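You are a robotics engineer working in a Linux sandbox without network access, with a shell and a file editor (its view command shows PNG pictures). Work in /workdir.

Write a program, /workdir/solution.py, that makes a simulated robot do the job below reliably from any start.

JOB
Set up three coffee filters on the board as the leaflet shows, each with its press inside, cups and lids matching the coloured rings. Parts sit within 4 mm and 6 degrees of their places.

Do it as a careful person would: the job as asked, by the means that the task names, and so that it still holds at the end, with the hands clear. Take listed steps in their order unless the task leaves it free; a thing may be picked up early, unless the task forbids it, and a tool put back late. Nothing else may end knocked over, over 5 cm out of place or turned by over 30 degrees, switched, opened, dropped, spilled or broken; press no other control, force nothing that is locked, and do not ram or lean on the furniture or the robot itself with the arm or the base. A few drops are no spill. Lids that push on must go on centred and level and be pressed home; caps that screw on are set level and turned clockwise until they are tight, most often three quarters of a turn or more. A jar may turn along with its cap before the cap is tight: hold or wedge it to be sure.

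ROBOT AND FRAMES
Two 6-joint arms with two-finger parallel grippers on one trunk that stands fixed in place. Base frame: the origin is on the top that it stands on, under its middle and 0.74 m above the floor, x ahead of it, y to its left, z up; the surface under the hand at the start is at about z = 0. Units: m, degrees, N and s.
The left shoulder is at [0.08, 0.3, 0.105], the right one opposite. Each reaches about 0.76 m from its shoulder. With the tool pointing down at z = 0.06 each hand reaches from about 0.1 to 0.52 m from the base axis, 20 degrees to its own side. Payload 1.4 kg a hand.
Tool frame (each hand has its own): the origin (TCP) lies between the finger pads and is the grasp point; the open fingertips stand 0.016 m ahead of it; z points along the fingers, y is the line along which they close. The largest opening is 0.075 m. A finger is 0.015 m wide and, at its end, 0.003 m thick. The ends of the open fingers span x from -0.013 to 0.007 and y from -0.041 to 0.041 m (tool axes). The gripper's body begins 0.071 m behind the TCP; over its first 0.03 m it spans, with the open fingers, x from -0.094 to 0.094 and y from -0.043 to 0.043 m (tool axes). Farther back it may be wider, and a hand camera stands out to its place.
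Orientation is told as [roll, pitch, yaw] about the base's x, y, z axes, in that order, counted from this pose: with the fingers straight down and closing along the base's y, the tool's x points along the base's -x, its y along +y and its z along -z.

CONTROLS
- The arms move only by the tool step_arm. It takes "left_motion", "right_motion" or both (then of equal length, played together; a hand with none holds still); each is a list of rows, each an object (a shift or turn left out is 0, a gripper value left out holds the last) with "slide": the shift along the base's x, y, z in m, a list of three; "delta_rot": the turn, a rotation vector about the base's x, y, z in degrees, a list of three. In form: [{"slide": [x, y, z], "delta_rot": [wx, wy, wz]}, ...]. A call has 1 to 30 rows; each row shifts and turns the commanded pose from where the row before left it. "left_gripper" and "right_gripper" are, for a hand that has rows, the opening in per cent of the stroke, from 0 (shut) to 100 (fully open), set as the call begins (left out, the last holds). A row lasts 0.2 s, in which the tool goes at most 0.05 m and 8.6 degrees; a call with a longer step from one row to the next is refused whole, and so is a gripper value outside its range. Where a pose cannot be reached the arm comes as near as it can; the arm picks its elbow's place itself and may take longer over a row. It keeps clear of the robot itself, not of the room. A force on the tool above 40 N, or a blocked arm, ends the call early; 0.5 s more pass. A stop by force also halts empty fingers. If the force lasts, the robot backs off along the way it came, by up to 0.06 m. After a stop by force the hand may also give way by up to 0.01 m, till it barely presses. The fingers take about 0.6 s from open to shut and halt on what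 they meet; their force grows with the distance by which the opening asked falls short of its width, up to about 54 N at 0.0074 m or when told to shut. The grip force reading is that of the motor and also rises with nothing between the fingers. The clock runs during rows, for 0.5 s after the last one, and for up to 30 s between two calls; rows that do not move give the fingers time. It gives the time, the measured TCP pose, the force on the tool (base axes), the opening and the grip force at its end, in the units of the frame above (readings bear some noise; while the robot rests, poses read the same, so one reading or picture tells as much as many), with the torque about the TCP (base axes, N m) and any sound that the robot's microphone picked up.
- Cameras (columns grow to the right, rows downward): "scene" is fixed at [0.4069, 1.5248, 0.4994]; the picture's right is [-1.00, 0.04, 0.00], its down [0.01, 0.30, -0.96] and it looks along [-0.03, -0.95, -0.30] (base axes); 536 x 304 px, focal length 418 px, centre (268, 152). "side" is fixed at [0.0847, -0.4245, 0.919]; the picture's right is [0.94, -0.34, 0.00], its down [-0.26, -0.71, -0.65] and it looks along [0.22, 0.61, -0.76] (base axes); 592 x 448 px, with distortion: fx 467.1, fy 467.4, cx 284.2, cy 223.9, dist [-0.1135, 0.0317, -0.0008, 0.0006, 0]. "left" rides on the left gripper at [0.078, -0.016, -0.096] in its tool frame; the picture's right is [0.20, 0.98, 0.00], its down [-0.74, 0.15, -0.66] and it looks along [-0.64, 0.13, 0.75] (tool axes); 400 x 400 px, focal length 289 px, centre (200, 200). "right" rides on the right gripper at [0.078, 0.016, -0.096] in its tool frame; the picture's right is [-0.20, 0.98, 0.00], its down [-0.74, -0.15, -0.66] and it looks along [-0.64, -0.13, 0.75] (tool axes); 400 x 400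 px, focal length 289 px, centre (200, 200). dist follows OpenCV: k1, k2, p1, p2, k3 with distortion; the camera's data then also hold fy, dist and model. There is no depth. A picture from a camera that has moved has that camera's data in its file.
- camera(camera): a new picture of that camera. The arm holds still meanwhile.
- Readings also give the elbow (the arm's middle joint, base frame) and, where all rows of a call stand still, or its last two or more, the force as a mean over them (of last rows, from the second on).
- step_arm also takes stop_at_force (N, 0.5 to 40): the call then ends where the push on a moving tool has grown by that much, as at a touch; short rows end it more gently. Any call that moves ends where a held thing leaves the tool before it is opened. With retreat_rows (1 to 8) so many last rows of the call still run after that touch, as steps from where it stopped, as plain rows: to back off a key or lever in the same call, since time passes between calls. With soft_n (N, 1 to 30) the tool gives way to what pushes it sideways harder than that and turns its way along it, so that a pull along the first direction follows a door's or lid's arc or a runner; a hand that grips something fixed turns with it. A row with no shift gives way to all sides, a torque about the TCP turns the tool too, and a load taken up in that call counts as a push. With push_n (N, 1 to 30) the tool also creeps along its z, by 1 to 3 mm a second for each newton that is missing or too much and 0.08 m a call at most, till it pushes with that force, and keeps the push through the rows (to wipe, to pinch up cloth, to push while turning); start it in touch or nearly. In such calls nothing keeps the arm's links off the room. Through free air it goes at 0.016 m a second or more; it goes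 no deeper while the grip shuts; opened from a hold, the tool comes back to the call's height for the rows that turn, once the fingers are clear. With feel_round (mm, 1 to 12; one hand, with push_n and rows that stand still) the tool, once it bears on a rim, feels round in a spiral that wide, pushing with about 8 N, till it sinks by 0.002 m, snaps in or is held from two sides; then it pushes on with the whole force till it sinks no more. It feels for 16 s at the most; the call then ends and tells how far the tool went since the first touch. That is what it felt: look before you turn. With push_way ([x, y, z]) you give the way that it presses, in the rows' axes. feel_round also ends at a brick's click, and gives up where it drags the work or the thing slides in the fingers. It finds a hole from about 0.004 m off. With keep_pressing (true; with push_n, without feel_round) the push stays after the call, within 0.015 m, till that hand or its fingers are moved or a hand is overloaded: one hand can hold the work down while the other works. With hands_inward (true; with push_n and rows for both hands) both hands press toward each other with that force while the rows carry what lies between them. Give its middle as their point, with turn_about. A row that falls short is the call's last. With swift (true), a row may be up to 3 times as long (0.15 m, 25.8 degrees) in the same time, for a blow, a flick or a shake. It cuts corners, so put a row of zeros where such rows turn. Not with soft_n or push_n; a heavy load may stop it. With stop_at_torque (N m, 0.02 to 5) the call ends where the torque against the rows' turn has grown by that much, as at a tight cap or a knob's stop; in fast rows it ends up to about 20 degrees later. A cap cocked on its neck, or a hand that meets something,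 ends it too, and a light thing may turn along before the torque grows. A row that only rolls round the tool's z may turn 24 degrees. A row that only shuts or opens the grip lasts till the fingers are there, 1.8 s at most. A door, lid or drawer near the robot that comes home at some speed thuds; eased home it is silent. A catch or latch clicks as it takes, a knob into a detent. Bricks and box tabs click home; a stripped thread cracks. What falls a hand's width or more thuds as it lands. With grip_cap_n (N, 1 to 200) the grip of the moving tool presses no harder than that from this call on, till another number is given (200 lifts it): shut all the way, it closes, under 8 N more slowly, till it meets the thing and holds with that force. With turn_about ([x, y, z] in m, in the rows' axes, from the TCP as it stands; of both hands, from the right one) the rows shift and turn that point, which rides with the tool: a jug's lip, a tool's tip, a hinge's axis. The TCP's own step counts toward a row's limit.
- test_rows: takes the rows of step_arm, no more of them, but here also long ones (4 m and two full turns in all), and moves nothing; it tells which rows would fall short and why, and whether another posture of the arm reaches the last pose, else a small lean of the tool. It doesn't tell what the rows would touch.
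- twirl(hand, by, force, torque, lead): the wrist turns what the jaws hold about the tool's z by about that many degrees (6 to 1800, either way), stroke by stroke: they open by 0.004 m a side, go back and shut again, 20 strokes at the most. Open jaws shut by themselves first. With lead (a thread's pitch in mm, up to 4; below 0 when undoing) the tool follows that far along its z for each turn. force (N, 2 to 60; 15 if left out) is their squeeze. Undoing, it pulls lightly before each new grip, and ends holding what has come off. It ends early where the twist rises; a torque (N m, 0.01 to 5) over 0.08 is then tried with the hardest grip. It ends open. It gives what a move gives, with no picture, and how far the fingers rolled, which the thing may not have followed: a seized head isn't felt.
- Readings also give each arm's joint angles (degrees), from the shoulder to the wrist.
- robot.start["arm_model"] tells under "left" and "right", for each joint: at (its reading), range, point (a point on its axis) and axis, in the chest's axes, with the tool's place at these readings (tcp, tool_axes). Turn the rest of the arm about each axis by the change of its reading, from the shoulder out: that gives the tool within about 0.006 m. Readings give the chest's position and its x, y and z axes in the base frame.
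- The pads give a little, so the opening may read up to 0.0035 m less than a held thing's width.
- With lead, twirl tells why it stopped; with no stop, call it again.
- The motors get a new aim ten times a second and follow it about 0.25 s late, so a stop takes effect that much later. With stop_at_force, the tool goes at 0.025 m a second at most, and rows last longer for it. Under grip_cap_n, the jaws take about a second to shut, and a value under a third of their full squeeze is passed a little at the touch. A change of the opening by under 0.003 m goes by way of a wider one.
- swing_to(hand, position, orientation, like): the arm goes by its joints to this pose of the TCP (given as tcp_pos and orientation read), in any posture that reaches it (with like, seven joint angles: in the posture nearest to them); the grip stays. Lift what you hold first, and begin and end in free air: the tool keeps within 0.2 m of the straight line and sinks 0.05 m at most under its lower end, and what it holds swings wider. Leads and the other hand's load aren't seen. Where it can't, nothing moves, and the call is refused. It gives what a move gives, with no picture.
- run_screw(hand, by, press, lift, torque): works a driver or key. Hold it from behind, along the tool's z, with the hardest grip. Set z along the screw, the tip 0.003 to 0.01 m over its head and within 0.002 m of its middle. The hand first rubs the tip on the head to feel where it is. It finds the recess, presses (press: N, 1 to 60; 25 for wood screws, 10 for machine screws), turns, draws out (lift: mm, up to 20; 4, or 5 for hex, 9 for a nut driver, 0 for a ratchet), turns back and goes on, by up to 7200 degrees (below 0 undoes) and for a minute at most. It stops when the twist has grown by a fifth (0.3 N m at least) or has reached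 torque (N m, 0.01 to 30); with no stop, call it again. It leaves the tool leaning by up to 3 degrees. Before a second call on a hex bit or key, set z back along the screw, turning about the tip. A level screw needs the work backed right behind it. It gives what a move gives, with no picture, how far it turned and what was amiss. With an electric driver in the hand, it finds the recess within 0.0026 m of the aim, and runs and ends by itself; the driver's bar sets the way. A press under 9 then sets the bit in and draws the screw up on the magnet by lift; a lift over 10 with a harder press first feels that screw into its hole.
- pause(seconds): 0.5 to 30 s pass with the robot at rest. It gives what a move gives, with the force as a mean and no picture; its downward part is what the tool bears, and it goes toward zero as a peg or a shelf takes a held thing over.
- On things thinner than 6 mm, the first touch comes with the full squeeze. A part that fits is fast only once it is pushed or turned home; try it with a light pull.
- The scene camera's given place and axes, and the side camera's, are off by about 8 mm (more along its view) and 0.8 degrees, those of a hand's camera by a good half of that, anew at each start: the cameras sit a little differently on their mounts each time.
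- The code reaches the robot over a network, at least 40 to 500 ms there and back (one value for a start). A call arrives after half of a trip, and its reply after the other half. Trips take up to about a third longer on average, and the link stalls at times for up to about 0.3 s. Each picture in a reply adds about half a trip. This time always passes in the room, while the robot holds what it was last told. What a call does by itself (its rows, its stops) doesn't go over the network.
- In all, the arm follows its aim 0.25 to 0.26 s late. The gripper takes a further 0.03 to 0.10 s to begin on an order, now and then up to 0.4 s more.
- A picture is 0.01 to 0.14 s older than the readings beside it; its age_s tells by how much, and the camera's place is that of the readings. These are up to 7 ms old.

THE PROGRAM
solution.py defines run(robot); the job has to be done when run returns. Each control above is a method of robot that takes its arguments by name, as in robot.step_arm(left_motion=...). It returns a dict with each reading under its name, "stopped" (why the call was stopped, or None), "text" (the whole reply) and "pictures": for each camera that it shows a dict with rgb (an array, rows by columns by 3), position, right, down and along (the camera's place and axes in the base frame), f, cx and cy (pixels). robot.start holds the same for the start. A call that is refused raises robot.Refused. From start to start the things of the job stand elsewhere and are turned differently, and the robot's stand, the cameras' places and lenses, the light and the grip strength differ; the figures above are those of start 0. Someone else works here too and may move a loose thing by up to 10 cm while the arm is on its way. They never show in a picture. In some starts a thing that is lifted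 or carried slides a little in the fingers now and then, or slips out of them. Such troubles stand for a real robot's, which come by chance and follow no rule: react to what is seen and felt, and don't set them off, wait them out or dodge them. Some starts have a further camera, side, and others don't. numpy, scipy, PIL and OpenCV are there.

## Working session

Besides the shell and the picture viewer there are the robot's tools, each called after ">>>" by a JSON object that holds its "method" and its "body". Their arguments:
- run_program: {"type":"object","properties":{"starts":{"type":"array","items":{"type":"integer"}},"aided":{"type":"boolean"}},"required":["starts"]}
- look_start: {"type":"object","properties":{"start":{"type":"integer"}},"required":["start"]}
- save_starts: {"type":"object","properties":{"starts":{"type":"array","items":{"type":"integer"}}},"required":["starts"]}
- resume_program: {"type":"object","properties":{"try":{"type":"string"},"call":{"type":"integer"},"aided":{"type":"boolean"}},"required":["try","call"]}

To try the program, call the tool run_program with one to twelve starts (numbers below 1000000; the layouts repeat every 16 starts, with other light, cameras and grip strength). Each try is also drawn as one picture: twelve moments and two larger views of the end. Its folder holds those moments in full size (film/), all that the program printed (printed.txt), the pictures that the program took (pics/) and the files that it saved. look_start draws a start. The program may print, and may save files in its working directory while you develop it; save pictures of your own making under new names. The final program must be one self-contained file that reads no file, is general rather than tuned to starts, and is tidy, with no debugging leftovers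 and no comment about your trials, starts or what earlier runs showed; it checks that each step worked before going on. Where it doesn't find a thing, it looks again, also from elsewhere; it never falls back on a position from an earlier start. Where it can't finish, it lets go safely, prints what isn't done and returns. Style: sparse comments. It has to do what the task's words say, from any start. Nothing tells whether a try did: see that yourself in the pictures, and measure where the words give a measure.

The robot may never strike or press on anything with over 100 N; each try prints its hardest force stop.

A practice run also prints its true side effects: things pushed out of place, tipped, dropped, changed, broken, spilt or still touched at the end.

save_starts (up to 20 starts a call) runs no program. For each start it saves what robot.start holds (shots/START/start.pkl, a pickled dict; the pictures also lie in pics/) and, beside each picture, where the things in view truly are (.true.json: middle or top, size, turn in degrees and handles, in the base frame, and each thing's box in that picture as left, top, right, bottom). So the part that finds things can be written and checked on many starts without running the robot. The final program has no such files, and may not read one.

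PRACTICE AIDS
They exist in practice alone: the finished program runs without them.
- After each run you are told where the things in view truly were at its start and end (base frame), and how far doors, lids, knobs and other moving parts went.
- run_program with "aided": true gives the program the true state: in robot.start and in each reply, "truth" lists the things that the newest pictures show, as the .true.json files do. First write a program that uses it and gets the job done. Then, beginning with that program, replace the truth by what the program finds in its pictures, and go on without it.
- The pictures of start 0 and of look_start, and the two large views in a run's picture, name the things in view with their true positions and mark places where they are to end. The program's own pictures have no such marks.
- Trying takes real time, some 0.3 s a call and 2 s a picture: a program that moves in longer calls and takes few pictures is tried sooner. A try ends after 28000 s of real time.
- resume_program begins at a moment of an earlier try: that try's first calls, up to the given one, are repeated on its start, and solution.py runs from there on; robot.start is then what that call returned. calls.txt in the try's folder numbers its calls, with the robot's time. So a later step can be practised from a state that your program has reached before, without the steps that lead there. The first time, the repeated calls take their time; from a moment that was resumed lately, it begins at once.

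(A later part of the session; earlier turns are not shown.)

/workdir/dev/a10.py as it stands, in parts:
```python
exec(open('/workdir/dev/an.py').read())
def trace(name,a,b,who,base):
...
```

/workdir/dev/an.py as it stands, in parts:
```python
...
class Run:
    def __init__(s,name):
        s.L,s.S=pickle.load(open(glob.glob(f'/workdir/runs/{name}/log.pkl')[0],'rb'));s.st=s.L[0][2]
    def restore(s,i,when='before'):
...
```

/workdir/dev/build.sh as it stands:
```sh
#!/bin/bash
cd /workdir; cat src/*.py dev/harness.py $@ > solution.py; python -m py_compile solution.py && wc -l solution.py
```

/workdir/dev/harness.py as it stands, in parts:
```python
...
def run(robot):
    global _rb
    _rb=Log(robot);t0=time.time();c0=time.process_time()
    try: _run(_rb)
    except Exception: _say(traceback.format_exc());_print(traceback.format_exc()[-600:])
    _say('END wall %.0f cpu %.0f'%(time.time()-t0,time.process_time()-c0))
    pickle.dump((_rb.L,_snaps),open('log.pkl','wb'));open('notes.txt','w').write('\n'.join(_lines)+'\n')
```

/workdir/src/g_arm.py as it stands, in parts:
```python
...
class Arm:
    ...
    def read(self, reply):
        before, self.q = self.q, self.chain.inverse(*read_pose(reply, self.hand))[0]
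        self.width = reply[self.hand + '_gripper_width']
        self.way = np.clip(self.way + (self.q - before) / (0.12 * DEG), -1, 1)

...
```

>>> {"method": "run_program", "body": {"starts": [18,20,22,24,25,26,28,31], "aided": true}}

```text
start 18: the program ran to its end; ended at 706 s after 375 calls; force stops 0; side effects: none; picture: runs/014_start18/film.png
truly, at the start (base frame, m): milk glass middle [0.345, 0.504, 0.038], turned -164.0 degrees; red filter cup middle [0.073, 0.067, 0.029], turned -137.0 degrees; filter press middle [0.305, 0.351, 0.014], turned -143.0 degrees; red filter lid middle [0.181, 0.229, 0.014], turned -121.0 degrees; milk glass middle [0.256, 0.006, 0.038], turned -138.0 degrees; gold filter cup middle [0.542, 0.495, 0.029], turned -117.0 degrees; filter press middle [0.288, 0.27, 0.014], turned -137.0 degrees; gold filter lid middle [0.106, 0.175, 0.014], turned -140.0 degrees; milk glass middle [0.556, 0.359, 0.038], turned -142.0 degrees; green filter cup middle [0.143, -0.065, 0.029], turned -139.0 degrees; filter press middle [0.382, 0.378, 0.014], turned -121.0 degrees; green filter lid middle [0.441, 0.435, 0.014], turned -142.0 degrees; coffee board middle [0.385, 0.209, 0.016], turned -135.0 degrees; condensed milk tin middle [0.364, -0.421, 0.043], turned -117.0 degrees; roast coffee tin middle [0.293, -0.491, 0.043], turned -113.0 degrees; leaflet middle [0.566, -0.049, 0.133], turned -136.0 degrees
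truly, at the end (base frame, m): milk glass middle [0.311, 0.133, 0.057], turned 126.0 degrees; red filter cup middle [0.46, 0.283, 0.117], turned -11.0 degrees; filter press middle [0.311, 0.133, 0.124], turned 171.0 degrees; red filter lid middle [0.46, 0.282, 0.154], turned -128.0 degrees; milk glass middle [0.385, 0.209, 0.057], turned -97.0 degrees; gold filter cup middle [0.386, 0.208, 0.117], turned -155.0 degrees; filter press middle [0.386, 0.208, 0.124], turned -146.0 degrees; gold filter lid middle [0.387, 0.209, 0.154], turned -104.0 degrees; milk glass middle [0.46, 0.283, 0.057], turned -136.0 degrees; green filter cup middle [0.312, 0.133, 0.117], turned -94.0 degrees; filter press middle [0.461, 0.282, 0.124], turned -143.0 degrees; green filter lid middle [0.312, 0.134, 0.154], turned 165.0 degrees; roast coffee tin middle [0.293, -0.491, 0.043], turned -113.0 degrees; condensed milk tin middle [0.364, -0.421, 0.043], turned -117.0 degrees; coffee board middle [0.385, 0.209, 0.016], turned -135.0 degrees; peppercorn tin middle [0.032, -0.753, 0.043], turned -157.0 degrees
24 the glass is not where it was
375 Not done: glass on the gold ring, cup on the red ring, cup on the gold ring

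start 20: the program ran to its end; ended at 680 s after 392 calls; force stops 0; side effects: none; picture: runs/014_start20/film.png
truly, at the start (base frame, m): milk glass middle [0.478, 0.529, 0.038], turned -141.0 degrees; red filter cup middle [0.052, 0.148, 0.029], turned -116.0 degrees; filter press middle [0.319, 0.335, 0.014], turned -138.0 degrees; red filter lid middle [0.206, 0.22, 0.014], turned -114.0 degrees; milk glass middle [0.226, 0.018, 0.038], turned -129.0 degrees; gold filter cup middle [0.713, 0.384, 0.029], turned -169.0 degrees; filter press middle [0.295, 0.261, 0.014], turned -130.0 degrees; gold filter lid middle [0.113, 0.111, 0.014], turned -125.0 degrees; milk glass middle [0.572, 0.232, 0.038], turned -115.0 degrees; green filter cup middle [0.295, -0.057, 0.029], turned -131.0 degrees; filter press middle [0.395, 0.372, 0.014], turned -125.0 degrees; green filter lid middle [0.345, 0.447, 0.014], turned -121.0 degrees; coffee board middle [0.385, 0.209, 0.016], turned -135.0 degrees; condensed milk tin middle [0.364, -0.421, 0.043], turned -117.0 degrees; roast coffee tin middle [0.293, -0.491, 0.043], turned -113.0 degrees; leaflet middle [0.663, -0.006, 0.133], turned -137.0 degrees
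truly, at the end (base frame, m): milk glass middle [0.311, 0.134, 0.057], turned 157.0 degrees; red filter cup middle [0.461, 0.283, 0.117], turned -10.0 degrees; filter press middle [0.312, 0.135, 0.124], turned -178.0 degrees; red filter lid middle [0.462, 0.283, 0.154], turned -115.0 degrees; milk glass middle [0.385, 0.209, 0.057], turned -86.0 degrees; gold filter cup middle [0.386, 0.208, 0.117], turned 180.0 degrees; filter press middle [0.387, 0.208, 0.124], turned -136.0 degrees; gold filter lid middle [0.387, 0.208, 0.154], turned -84.0 degrees; milk glass middle [0.46, 0.283, 0.057], turned -76.0 degrees; green filter cup middle [0.312, 0.134, 0.117], turned -117.0 degrees; filter press middle [0.461, 0.283, 0.124], turned -104.0 degrees; green filter lid middle [0.312, 0.133, 0.154], turned 180.0 degrees; roast coffee tin middle [0.293, -0.491, 0.043], turned -113.0 degrees; condensed milk tin middle [0.364, -0.421, 0.043], turned -117.0 degrees; coffee board middle [0.385, 0.209, 0.016], turned -135.0 degrees; peppercorn tin middle [0.032, -0.753, 0.043], turned -157.0 degrees
193 the fingers did not get round the gold cup
392 Not done: cup on the red ring

start 22: the program ran to its end; ended at 690 s after 400 calls; force stops 0; side effects: none; picture: runs/014_start22/film.png
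truly, at the start (base frame, m): milk glass middle [0.112, -0.048, 0.038], turned -47.0 degrees; red filter cup middle [0.611, -0.51, 0.029], turned -38.0 degrees; filter press middle [0.322, -0.225, 0.014], turned -48.0 degrees; red filter lid middle [0.431, -0.361, 0.014], turned -39.0 degrees; milk glass middle [0.63, -0.3, 0.038], turned -41.0 degrees; gold filter cup middle [0.144, 0.061, 0.029], turned -26.0 degrees; filter press middle [0.362, -0.284, 0.014], turned -59.0 degrees; gold filter lid middle [0.316, -0.425, 0.014], turned -71.0 degrees; milk glass middle [0.238, -0.024, 0.038], turned -43.0 degrees; green filter cup middle [0.702, -0.442, 0.029], turned -20.0 degrees; filter press middle [0.256, -0.268, 0.014], turned -52.0 degrees; green filter lid middle [0.168, -0.207, 0.014], turned -14.0 degrees; coffee board middle [0.428, -0.18, 0.016], turned -45.0 degrees; leaflet middle [0.59, 0.04, 0.133], turned -27.0 degrees
truly, at the end (base frame, m): milk glass middle [0.502, -0.255, 0.057], turned -164.0 degrees; red filter cup middle [0.353, -0.106, 0.117], turned 18.0 degrees; filter press middle [0.353, -0.107, 0.124], turned -15.0 degrees; red filter lid middle [0.354, -0.105, 0.154], turned 10.0 degrees; milk glass middle [0.428, -0.179, 0.057], turned -7.0 degrees; gold filter cup middle [0.428, -0.179, 0.117], turned -86.0 degrees; filter press middle [0.428, -0.179, 0.124], turned -49.0 degrees; gold filter lid middle [0.427, -0.178, 0.154], turned -26.0 degrees; milk glass middle [0.353, -0.106, 0.057], turned -92.0 degrees; green filter cup middle [0.502, -0.255, 0.117], turned -1.0 degrees; filter press middle [0.501, -0.255, 0.124], turned -36.0 degrees; green filter lid middle [0.502, -0.255, 0.154], turned -16.0 degrees; coffee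 board middle [0.428, -0.18, 0.016], turned -45.0 degrees; lamp oil bottle middle [0.074, 0.781, 0.103], turned -23.0 degrees
27 the glass is not where it was
400 Not done: glass on the gold ring, cup on the gold ring

start 24: the program ran to its end; ended at 616 s after 382 calls; force stops 0; side effects: none; picture: runs/014_start24/film.png
truly, at the start (base frame, m): milk glass middle [0.474, 0.548, 0.038], turned -143.0 degrees; red filter cup middle [0.03, 0.148, 0.029], turned -117.0 degrees; filter press middle [0.349, 0.325, 0.014], turned -129.0 degrees; red filter lid middle [0.192, 0.23, 0.014], turned -132.0 degrees; milk glass middle [0.246, 0.043, 0.038], turned -142.0 degrees; gold filter cup middle [0.704, 0.417, 0.029], turned -121.0 degrees; filter press middle [0.262, 0.303, 0.014], turned -159.0 degrees; gold filter lid middle [0.183, 0.095, 0.014], turned -131.0 degrees; milk glass middle [0.524, 0.382, 0.038], turned -140.0 degrees; green filter cup middle [0.177, -0.052, 0.029], turned -116.0 degrees; filter press middle [0.383, 0.399, 0.014], turned -138.0 degrees; green filter lid middle [0.463, 0.447, 0.014], turned -137.0 degrees; coffee board middle [0.385, 0.209, 0.016], turned -135.0 degrees; condensed milk tin middle [0.364, -0.421, 0.043], turned -117.0 degrees; roast coffee tin middle [0.293, -0.491, 0.043], turned -113.0 degrees; leaflet middle [0.584, 0.044, 0.133], turned -128.0 degrees
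truly, at the end (base frame, m): milk glass middle [0.312, 0.135, 0.057], turned 152.0 degrees; red filter cup middle [0.461, 0.283, 0.117], turned -47.0 degrees; filter press middle [0.46, 0.283, 0.124], turned -136.0 degrees; red filter lid middle [0.461, 0.283, 0.154], turned -143.0 degrees; milk glass middle [0.384, 0.208, 0.057], turned -84.0 degrees; gold filter cup middle [0.385, 0.208, 0.117], turned -145.0 degrees; filter press middle [0.385, 0.208, 0.124], turned 170.0 degrees; gold filter lid middle [0.386, 0.209, 0.154], turned -87.0 degrees; milk glass middle [0.46, 0.283, 0.057], turned -152.0 degrees; green filter cup middle [0.312, 0.135, 0.117], turned -77.0 degrees; filter press middle [0.311, 0.134, 0.124], turned 172.0 degrees; green filter lid middle [0.312, 0.135, 0.154], turned 168.0 degrees; roast coffee tin middle [0.293, -0.491, 0.043], turned -113.0 degrees; condensed milk tin middle [0.364, -0.421, 0.043], turned -117.0 degrees; coffee board middle [0.385, 0.209, 0.016], turned -135.0 degrees; peppercorn tin middle [0.032, -0.753, 0.043], turned -157.0 degrees
382 All three filters are set up.

start 25: the program ran to its end; ended at 612 s after 420 calls; force stops 0; side effects: none; picture: runs/014_start25/film.png
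truly, at the start (base frame, m): milk glass middle [0.104, -0.165, 0.038], turned -58.0 degrees; red filter cup middle [0.52, -0.53, 0.029], turned -34.0 degrees; filter press middle [0.318, -0.252, 0.014], turned -48.0 degrees; red filter lid middle [0.297, -0.351, 0.014], turned -22.0 degrees; milk glass middle [0.618, -0.324, 0.038], turned -55.0 degrees; gold filter cup middle [0.156, 0.051, 0.029], turned -42.0 degrees; filter press middle [0.38, -0.299, 0.014], turned -51.0 degrees; gold filter lid middle [0.422, -0.469, 0.014], turned -72.0 degrees; milk glass middle [0.281, 0.009, 0.038], turned -30.0 degrees; green filter cup middle [0.698, -0.424, 0.029], turned -62.0 degrees; filter press middle [0.259, -0.196, 0.014], turned -58.0 degrees; green filter lid middle [0.183, -0.094, 0.014], turned -79.0 degrees; leaflet middle [0.572, 0.14, 0.133], turned -30.0 degrees
truly, at the end (base frame, m): milk glass middle [0.503, -0.255, 0.057], turned -91.0 degrees; red filter cup middle [0.353, -0.106, 0.117], turned 23.0 degrees; filter press middle [0.503, -0.254, 0.124], turned -53.0 degrees; red filter lid middle [0.354, -0.105, 0.154], turned 22.0 degrees; milk glass middle [0.429, -0.18, 0.057], turned -35.0 degrees; gold filter cup middle [0.429, -0.179, 0.117], turned -98.0 degrees; filter press middle [0.43, -0.179, 0.124], turned -34.0 degrees; gold filter lid middle [0.43, -0.179, 0.154], turned -30.0 degrees; milk glass middle [0.353, -0.106, 0.057], turned -50.0 degrees; green filter cup middle [0.503, -0.254, 0.117], turned -46.0 degrees; filter press middle [0.353, -0.107, 0.124], turned -53.0 degrees; green filter lid middle [0.502, -0.254, 0.154], turned -131.0 degrees; coffee board middle [0.428, -0.18, 0.016], turned -45.0 degrees; lamp oil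 bottle middle [0.074, 0.781, 0.103], turned -23.0 degrees
420 All three filters are set up.

start 26: the program ran to its end; ended at 808 s after 414 calls; force stops 0; side effects: none; picture: runs/014_start26/film.png
truly, at the start (base frame, m): milk glass middle [0.054, -0.095, 0.038], turned -41.0 degrees; red filter cup middle [0.435, -0.625, 0.029], turned -73.0 degrees; filter press middle [0.214, -0.347, 0.014], turned -34.0 degrees; red filter lid middle [0.273, -0.437, 0.014], turned -37.0 degrees; milk glass middle [0.572, -0.36, 0.038], turned -7.0 degrees; gold filter cup middle [0.13, 0.057, 0.029], turned -52.0 degrees; filter press middle [0.255, -0.291, 0.014], turned -46.0 degrees; gold filter lid middle [0.483, -0.457, 0.014], turned -58.0 degrees; milk glass middle [0.219, -0.062, 0.038], turned -24.0 degrees; green filter cup middle [0.563, -0.575, 0.029], turned -52.0 degrees; filter press middle [0.17, -0.25, 0.014], turned -39.0 degrees; green filter lid middle [0.151, -0.145, 0.014], turned -30.0 degrees; leaflet middle [0.572, 0.031, 0.133], turned -44.0 degrees; coffee board middle [0.357, -0.251, 0.016], turned -45.0 degrees
truly, at the end (base frame, m): milk glass middle [0.431, -0.325, 0.057], turned -162.0 degrees; red filter cup middle [0.284, -0.176, 0.117], turned 1.0 degrees; filter press middle [0.357, -0.25, 0.124], turned 30.0 degrees; red filter lid middle [0.285, -0.175, 0.154], turned 30.0 degrees; milk glass middle [0.357, -0.25, 0.057], turned -28.0 degrees; gold filter cup middle [0.358, -0.25, 0.117], turned -114.0 degrees; filter press middle [0.284, -0.176, 0.124], turned -58.0 degrees; gold filter lid middle [0.359, -0.25, 0.154], turned -26.0 degrees; milk glass middle [0.284, -0.177, 0.057], turned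 -51.0 degrees; green filter cup middle [0.432, -0.325, 0.117], turned -11.0 degrees; filter press middle [0.431, -0.324, 0.124], turned -13.0 degrees; green filter lid middle [0.433, -0.325, 0.154], turned -74.0 degrees; coffee board middle [0.357, -0.251, 0.016], turned -45.0 degrees; lamp oil bottle middle [0.004, 0.711, 0.103], turned -23.0 degrees
169 the green cup is not where it was
175 the green cup is not where it was
183 the arm was stopped
414 All three filters are set up.

start 28: the program ran to its end; ended at 603 s after 403 calls; force stops 0; side effects: none; picture: runs/014_start28/film.png
truly, at the start (base frame, m): milk glass middle [0.523, 0.512, 0.038], turned -167.0 degrees; red filter cup middle [0.051, 0.142, 0.029], turned -117.0 degrees; filter press middle [0.353, 0.311, 0.014], turned -163.0 degrees; red filter lid middle [0.228, 0.179, 0.014], turned -132.0 degrees; milk glass middle [0.348, -0.066, 0.038], turned -97.0 degrees; gold filter cup middle [0.749, 0.373, 0.029], turned -136.0 degrees; filter press middle [0.315, 0.226, 0.014], turned -121.0 degrees; gold filter lid middle [0.194, 0.07, 0.014], turned -148.0 degrees; milk glass middle [0.621, 0.282, 0.038], turned -126.0 degrees; green filter cup middle [0.153, -0.038, 0.029], turned -100.0 degrees; filter press middle [0.428, 0.346, 0.014], turned -125.0 degrees; green filter lid middle [0.583, 0.397, 0.014], turned -121.0 degrees; coffee board middle [0.421, 0.173, 0.016], turned -135.0 degrees; condensed milk tin middle [0.4, -0.456, 0.043], turned -117.0 degrees; roast coffee tin middle [0.329, -0.527, 0.043], turned -113.0 degrees; leaflet middle [0.654, -0.133, 0.133], turned -134.0 degrees
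truly, at the end (base frame, m): milk glass middle [0.346, 0.1, 0.057], turned 132.0 degrees; red filter cup middle [0.496, 0.248, 0.117], turned -63.0 degrees; filter press middle [0.345, 0.099, 0.124], turned 158.0 degrees; red filter lid middle [0.496, 0.247, 0.154], turned -123.0 degrees; milk glass middle [0.422, 0.173, 0.057], turned -69.0 degrees; gold filter cup middle [0.422, 0.172, 0.117], turned -162.0 degrees; filter press middle [0.422, 0.173, 0.124], turned -124.0 degrees; gold filter lid middle [0.422, 0.171, 0.154], turned -107.0 degrees; milk glass middle [0.495, 0.248, 0.057], turned -131.0 degrees; green filter cup middle [0.346, 0.099, 0.117], turned -59.0 degrees; filter press middle [0.497, 0.247, 0.124], turned -165.0 degrees; green filter lid middle [0.346, 0.098, 0.154], turned -168.0 degrees; roast coffee tin middle [0.329, -0.527, 0.043], turned -113.0 degrees; condensed milk tin middle [0.4, -0.456, 0.043], turned -117.0 degrees; coffee board middle [0.421, 0.173, 0.016], turned -135.0 degrees; peppercorn tin middle [0.067, -0.788, 0.043], turned -157.0 degrees
151 the arm was stopped
403 Not done: glass on the green ring, cup on the green ring

start 31: the program ran to its end; ended at 717 s after 434 calls; force stops 0; side effects: none; picture: runs/014_start31/film.png
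truly, at the start (base frame, m): milk glass middle [0.497, 0.513, 0.038], turned -145.0 degrees; red filter cup middle [0.016, 0.174, 0.029], turned -139.0 degrees; filter press middle [0.316, 0.346, 0.014], turned -146.0 degrees; red filter lid middle [0.215, 0.19, 0.014], turned -131.0 degrees; milk glass middle [0.269, -0.005, 0.038], turned -158.0 degrees; gold filter cup middle [0.637, 0.32, 0.029], turned -108.0 degrees; filter press middle [0.249, 0.305, 0.014], turned -134.0 degrees; gold filter lid middle [0.141, 0.09, 0.014], turned -146.0 degrees; milk glass middle [0.536, 0.371, 0.038], turned -147.0 degrees; green filter cup middle [0.212, -0.126, 0.029], turned -132.0 degrees; filter press middle [0.378, 0.396, 0.014], turned -122.0 degrees; green filter lid middle [0.449, 0.442, 0.014], turned -142.0 degrees; coffee board middle [0.385, 0.209, 0.016], turned -135.0 degrees; condensed milk tin middle [0.364, -0.421, 0.043], turned -117.0 degrees; roast coffee tin middle [0.293, -0.491, 0.043], turned -113.0 degrees; leaflet middle [0.637, -0.002, 0.133], turned -148.0 degrees
truly, at the end (base frame, m): milk glass middle [0.311, 0.134, 0.057], turned 155.0 degrees; red filter cup middle [0.46, 0.282, 0.117], turned 16.0 degrees; filter press middle [0.386, 0.208, 0.124], turned -172.0 degrees; red filter lid middle [0.46, 0.282, 0.154], turned -124.0 degrees; milk glass middle [0.386, 0.209, 0.057], turned -118.0 degrees; gold filter cup middle [0.386, 0.209, 0.117], turned -90.0 degrees; filter press middle [0.312, 0.134, 0.124], turned 170.0 degrees; gold filter lid middle [0.386, 0.208, 0.154], turned -92.0 degrees; milk glass middle [0.459, 0.282, 0.057], turned -158.0 degrees; green filter cup middle [0.311, 0.134, 0.117], turned -125.0 degrees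; filter press middle [0.46, 0.283, 0.124], turned -151.0 degrees; green filter lid middle [0.311, 0.133, 0.154], turned 166.0 degrees; roast coffee tin middle [0.293, -0.491, 0.043], turned -113.0 degrees; condensed milk tin middle [0.364, -0.421, 0.043], turned -117.0 degrees; coffee board middle [0.385, 0.209, 0.016], turned -135.0 degrees; peppercorn tin middle [0.032, -0.753, 0.043], turned -157.0 degrees
152 the arm was stopped
154 the arm was stopped
156 the arm was stopped
158 the arm was stopped
159 the red cup does not go into its place
159 no posture to set the red cup down
215 the fingers did not get round the gold cup
434 All three filters are set up.
```

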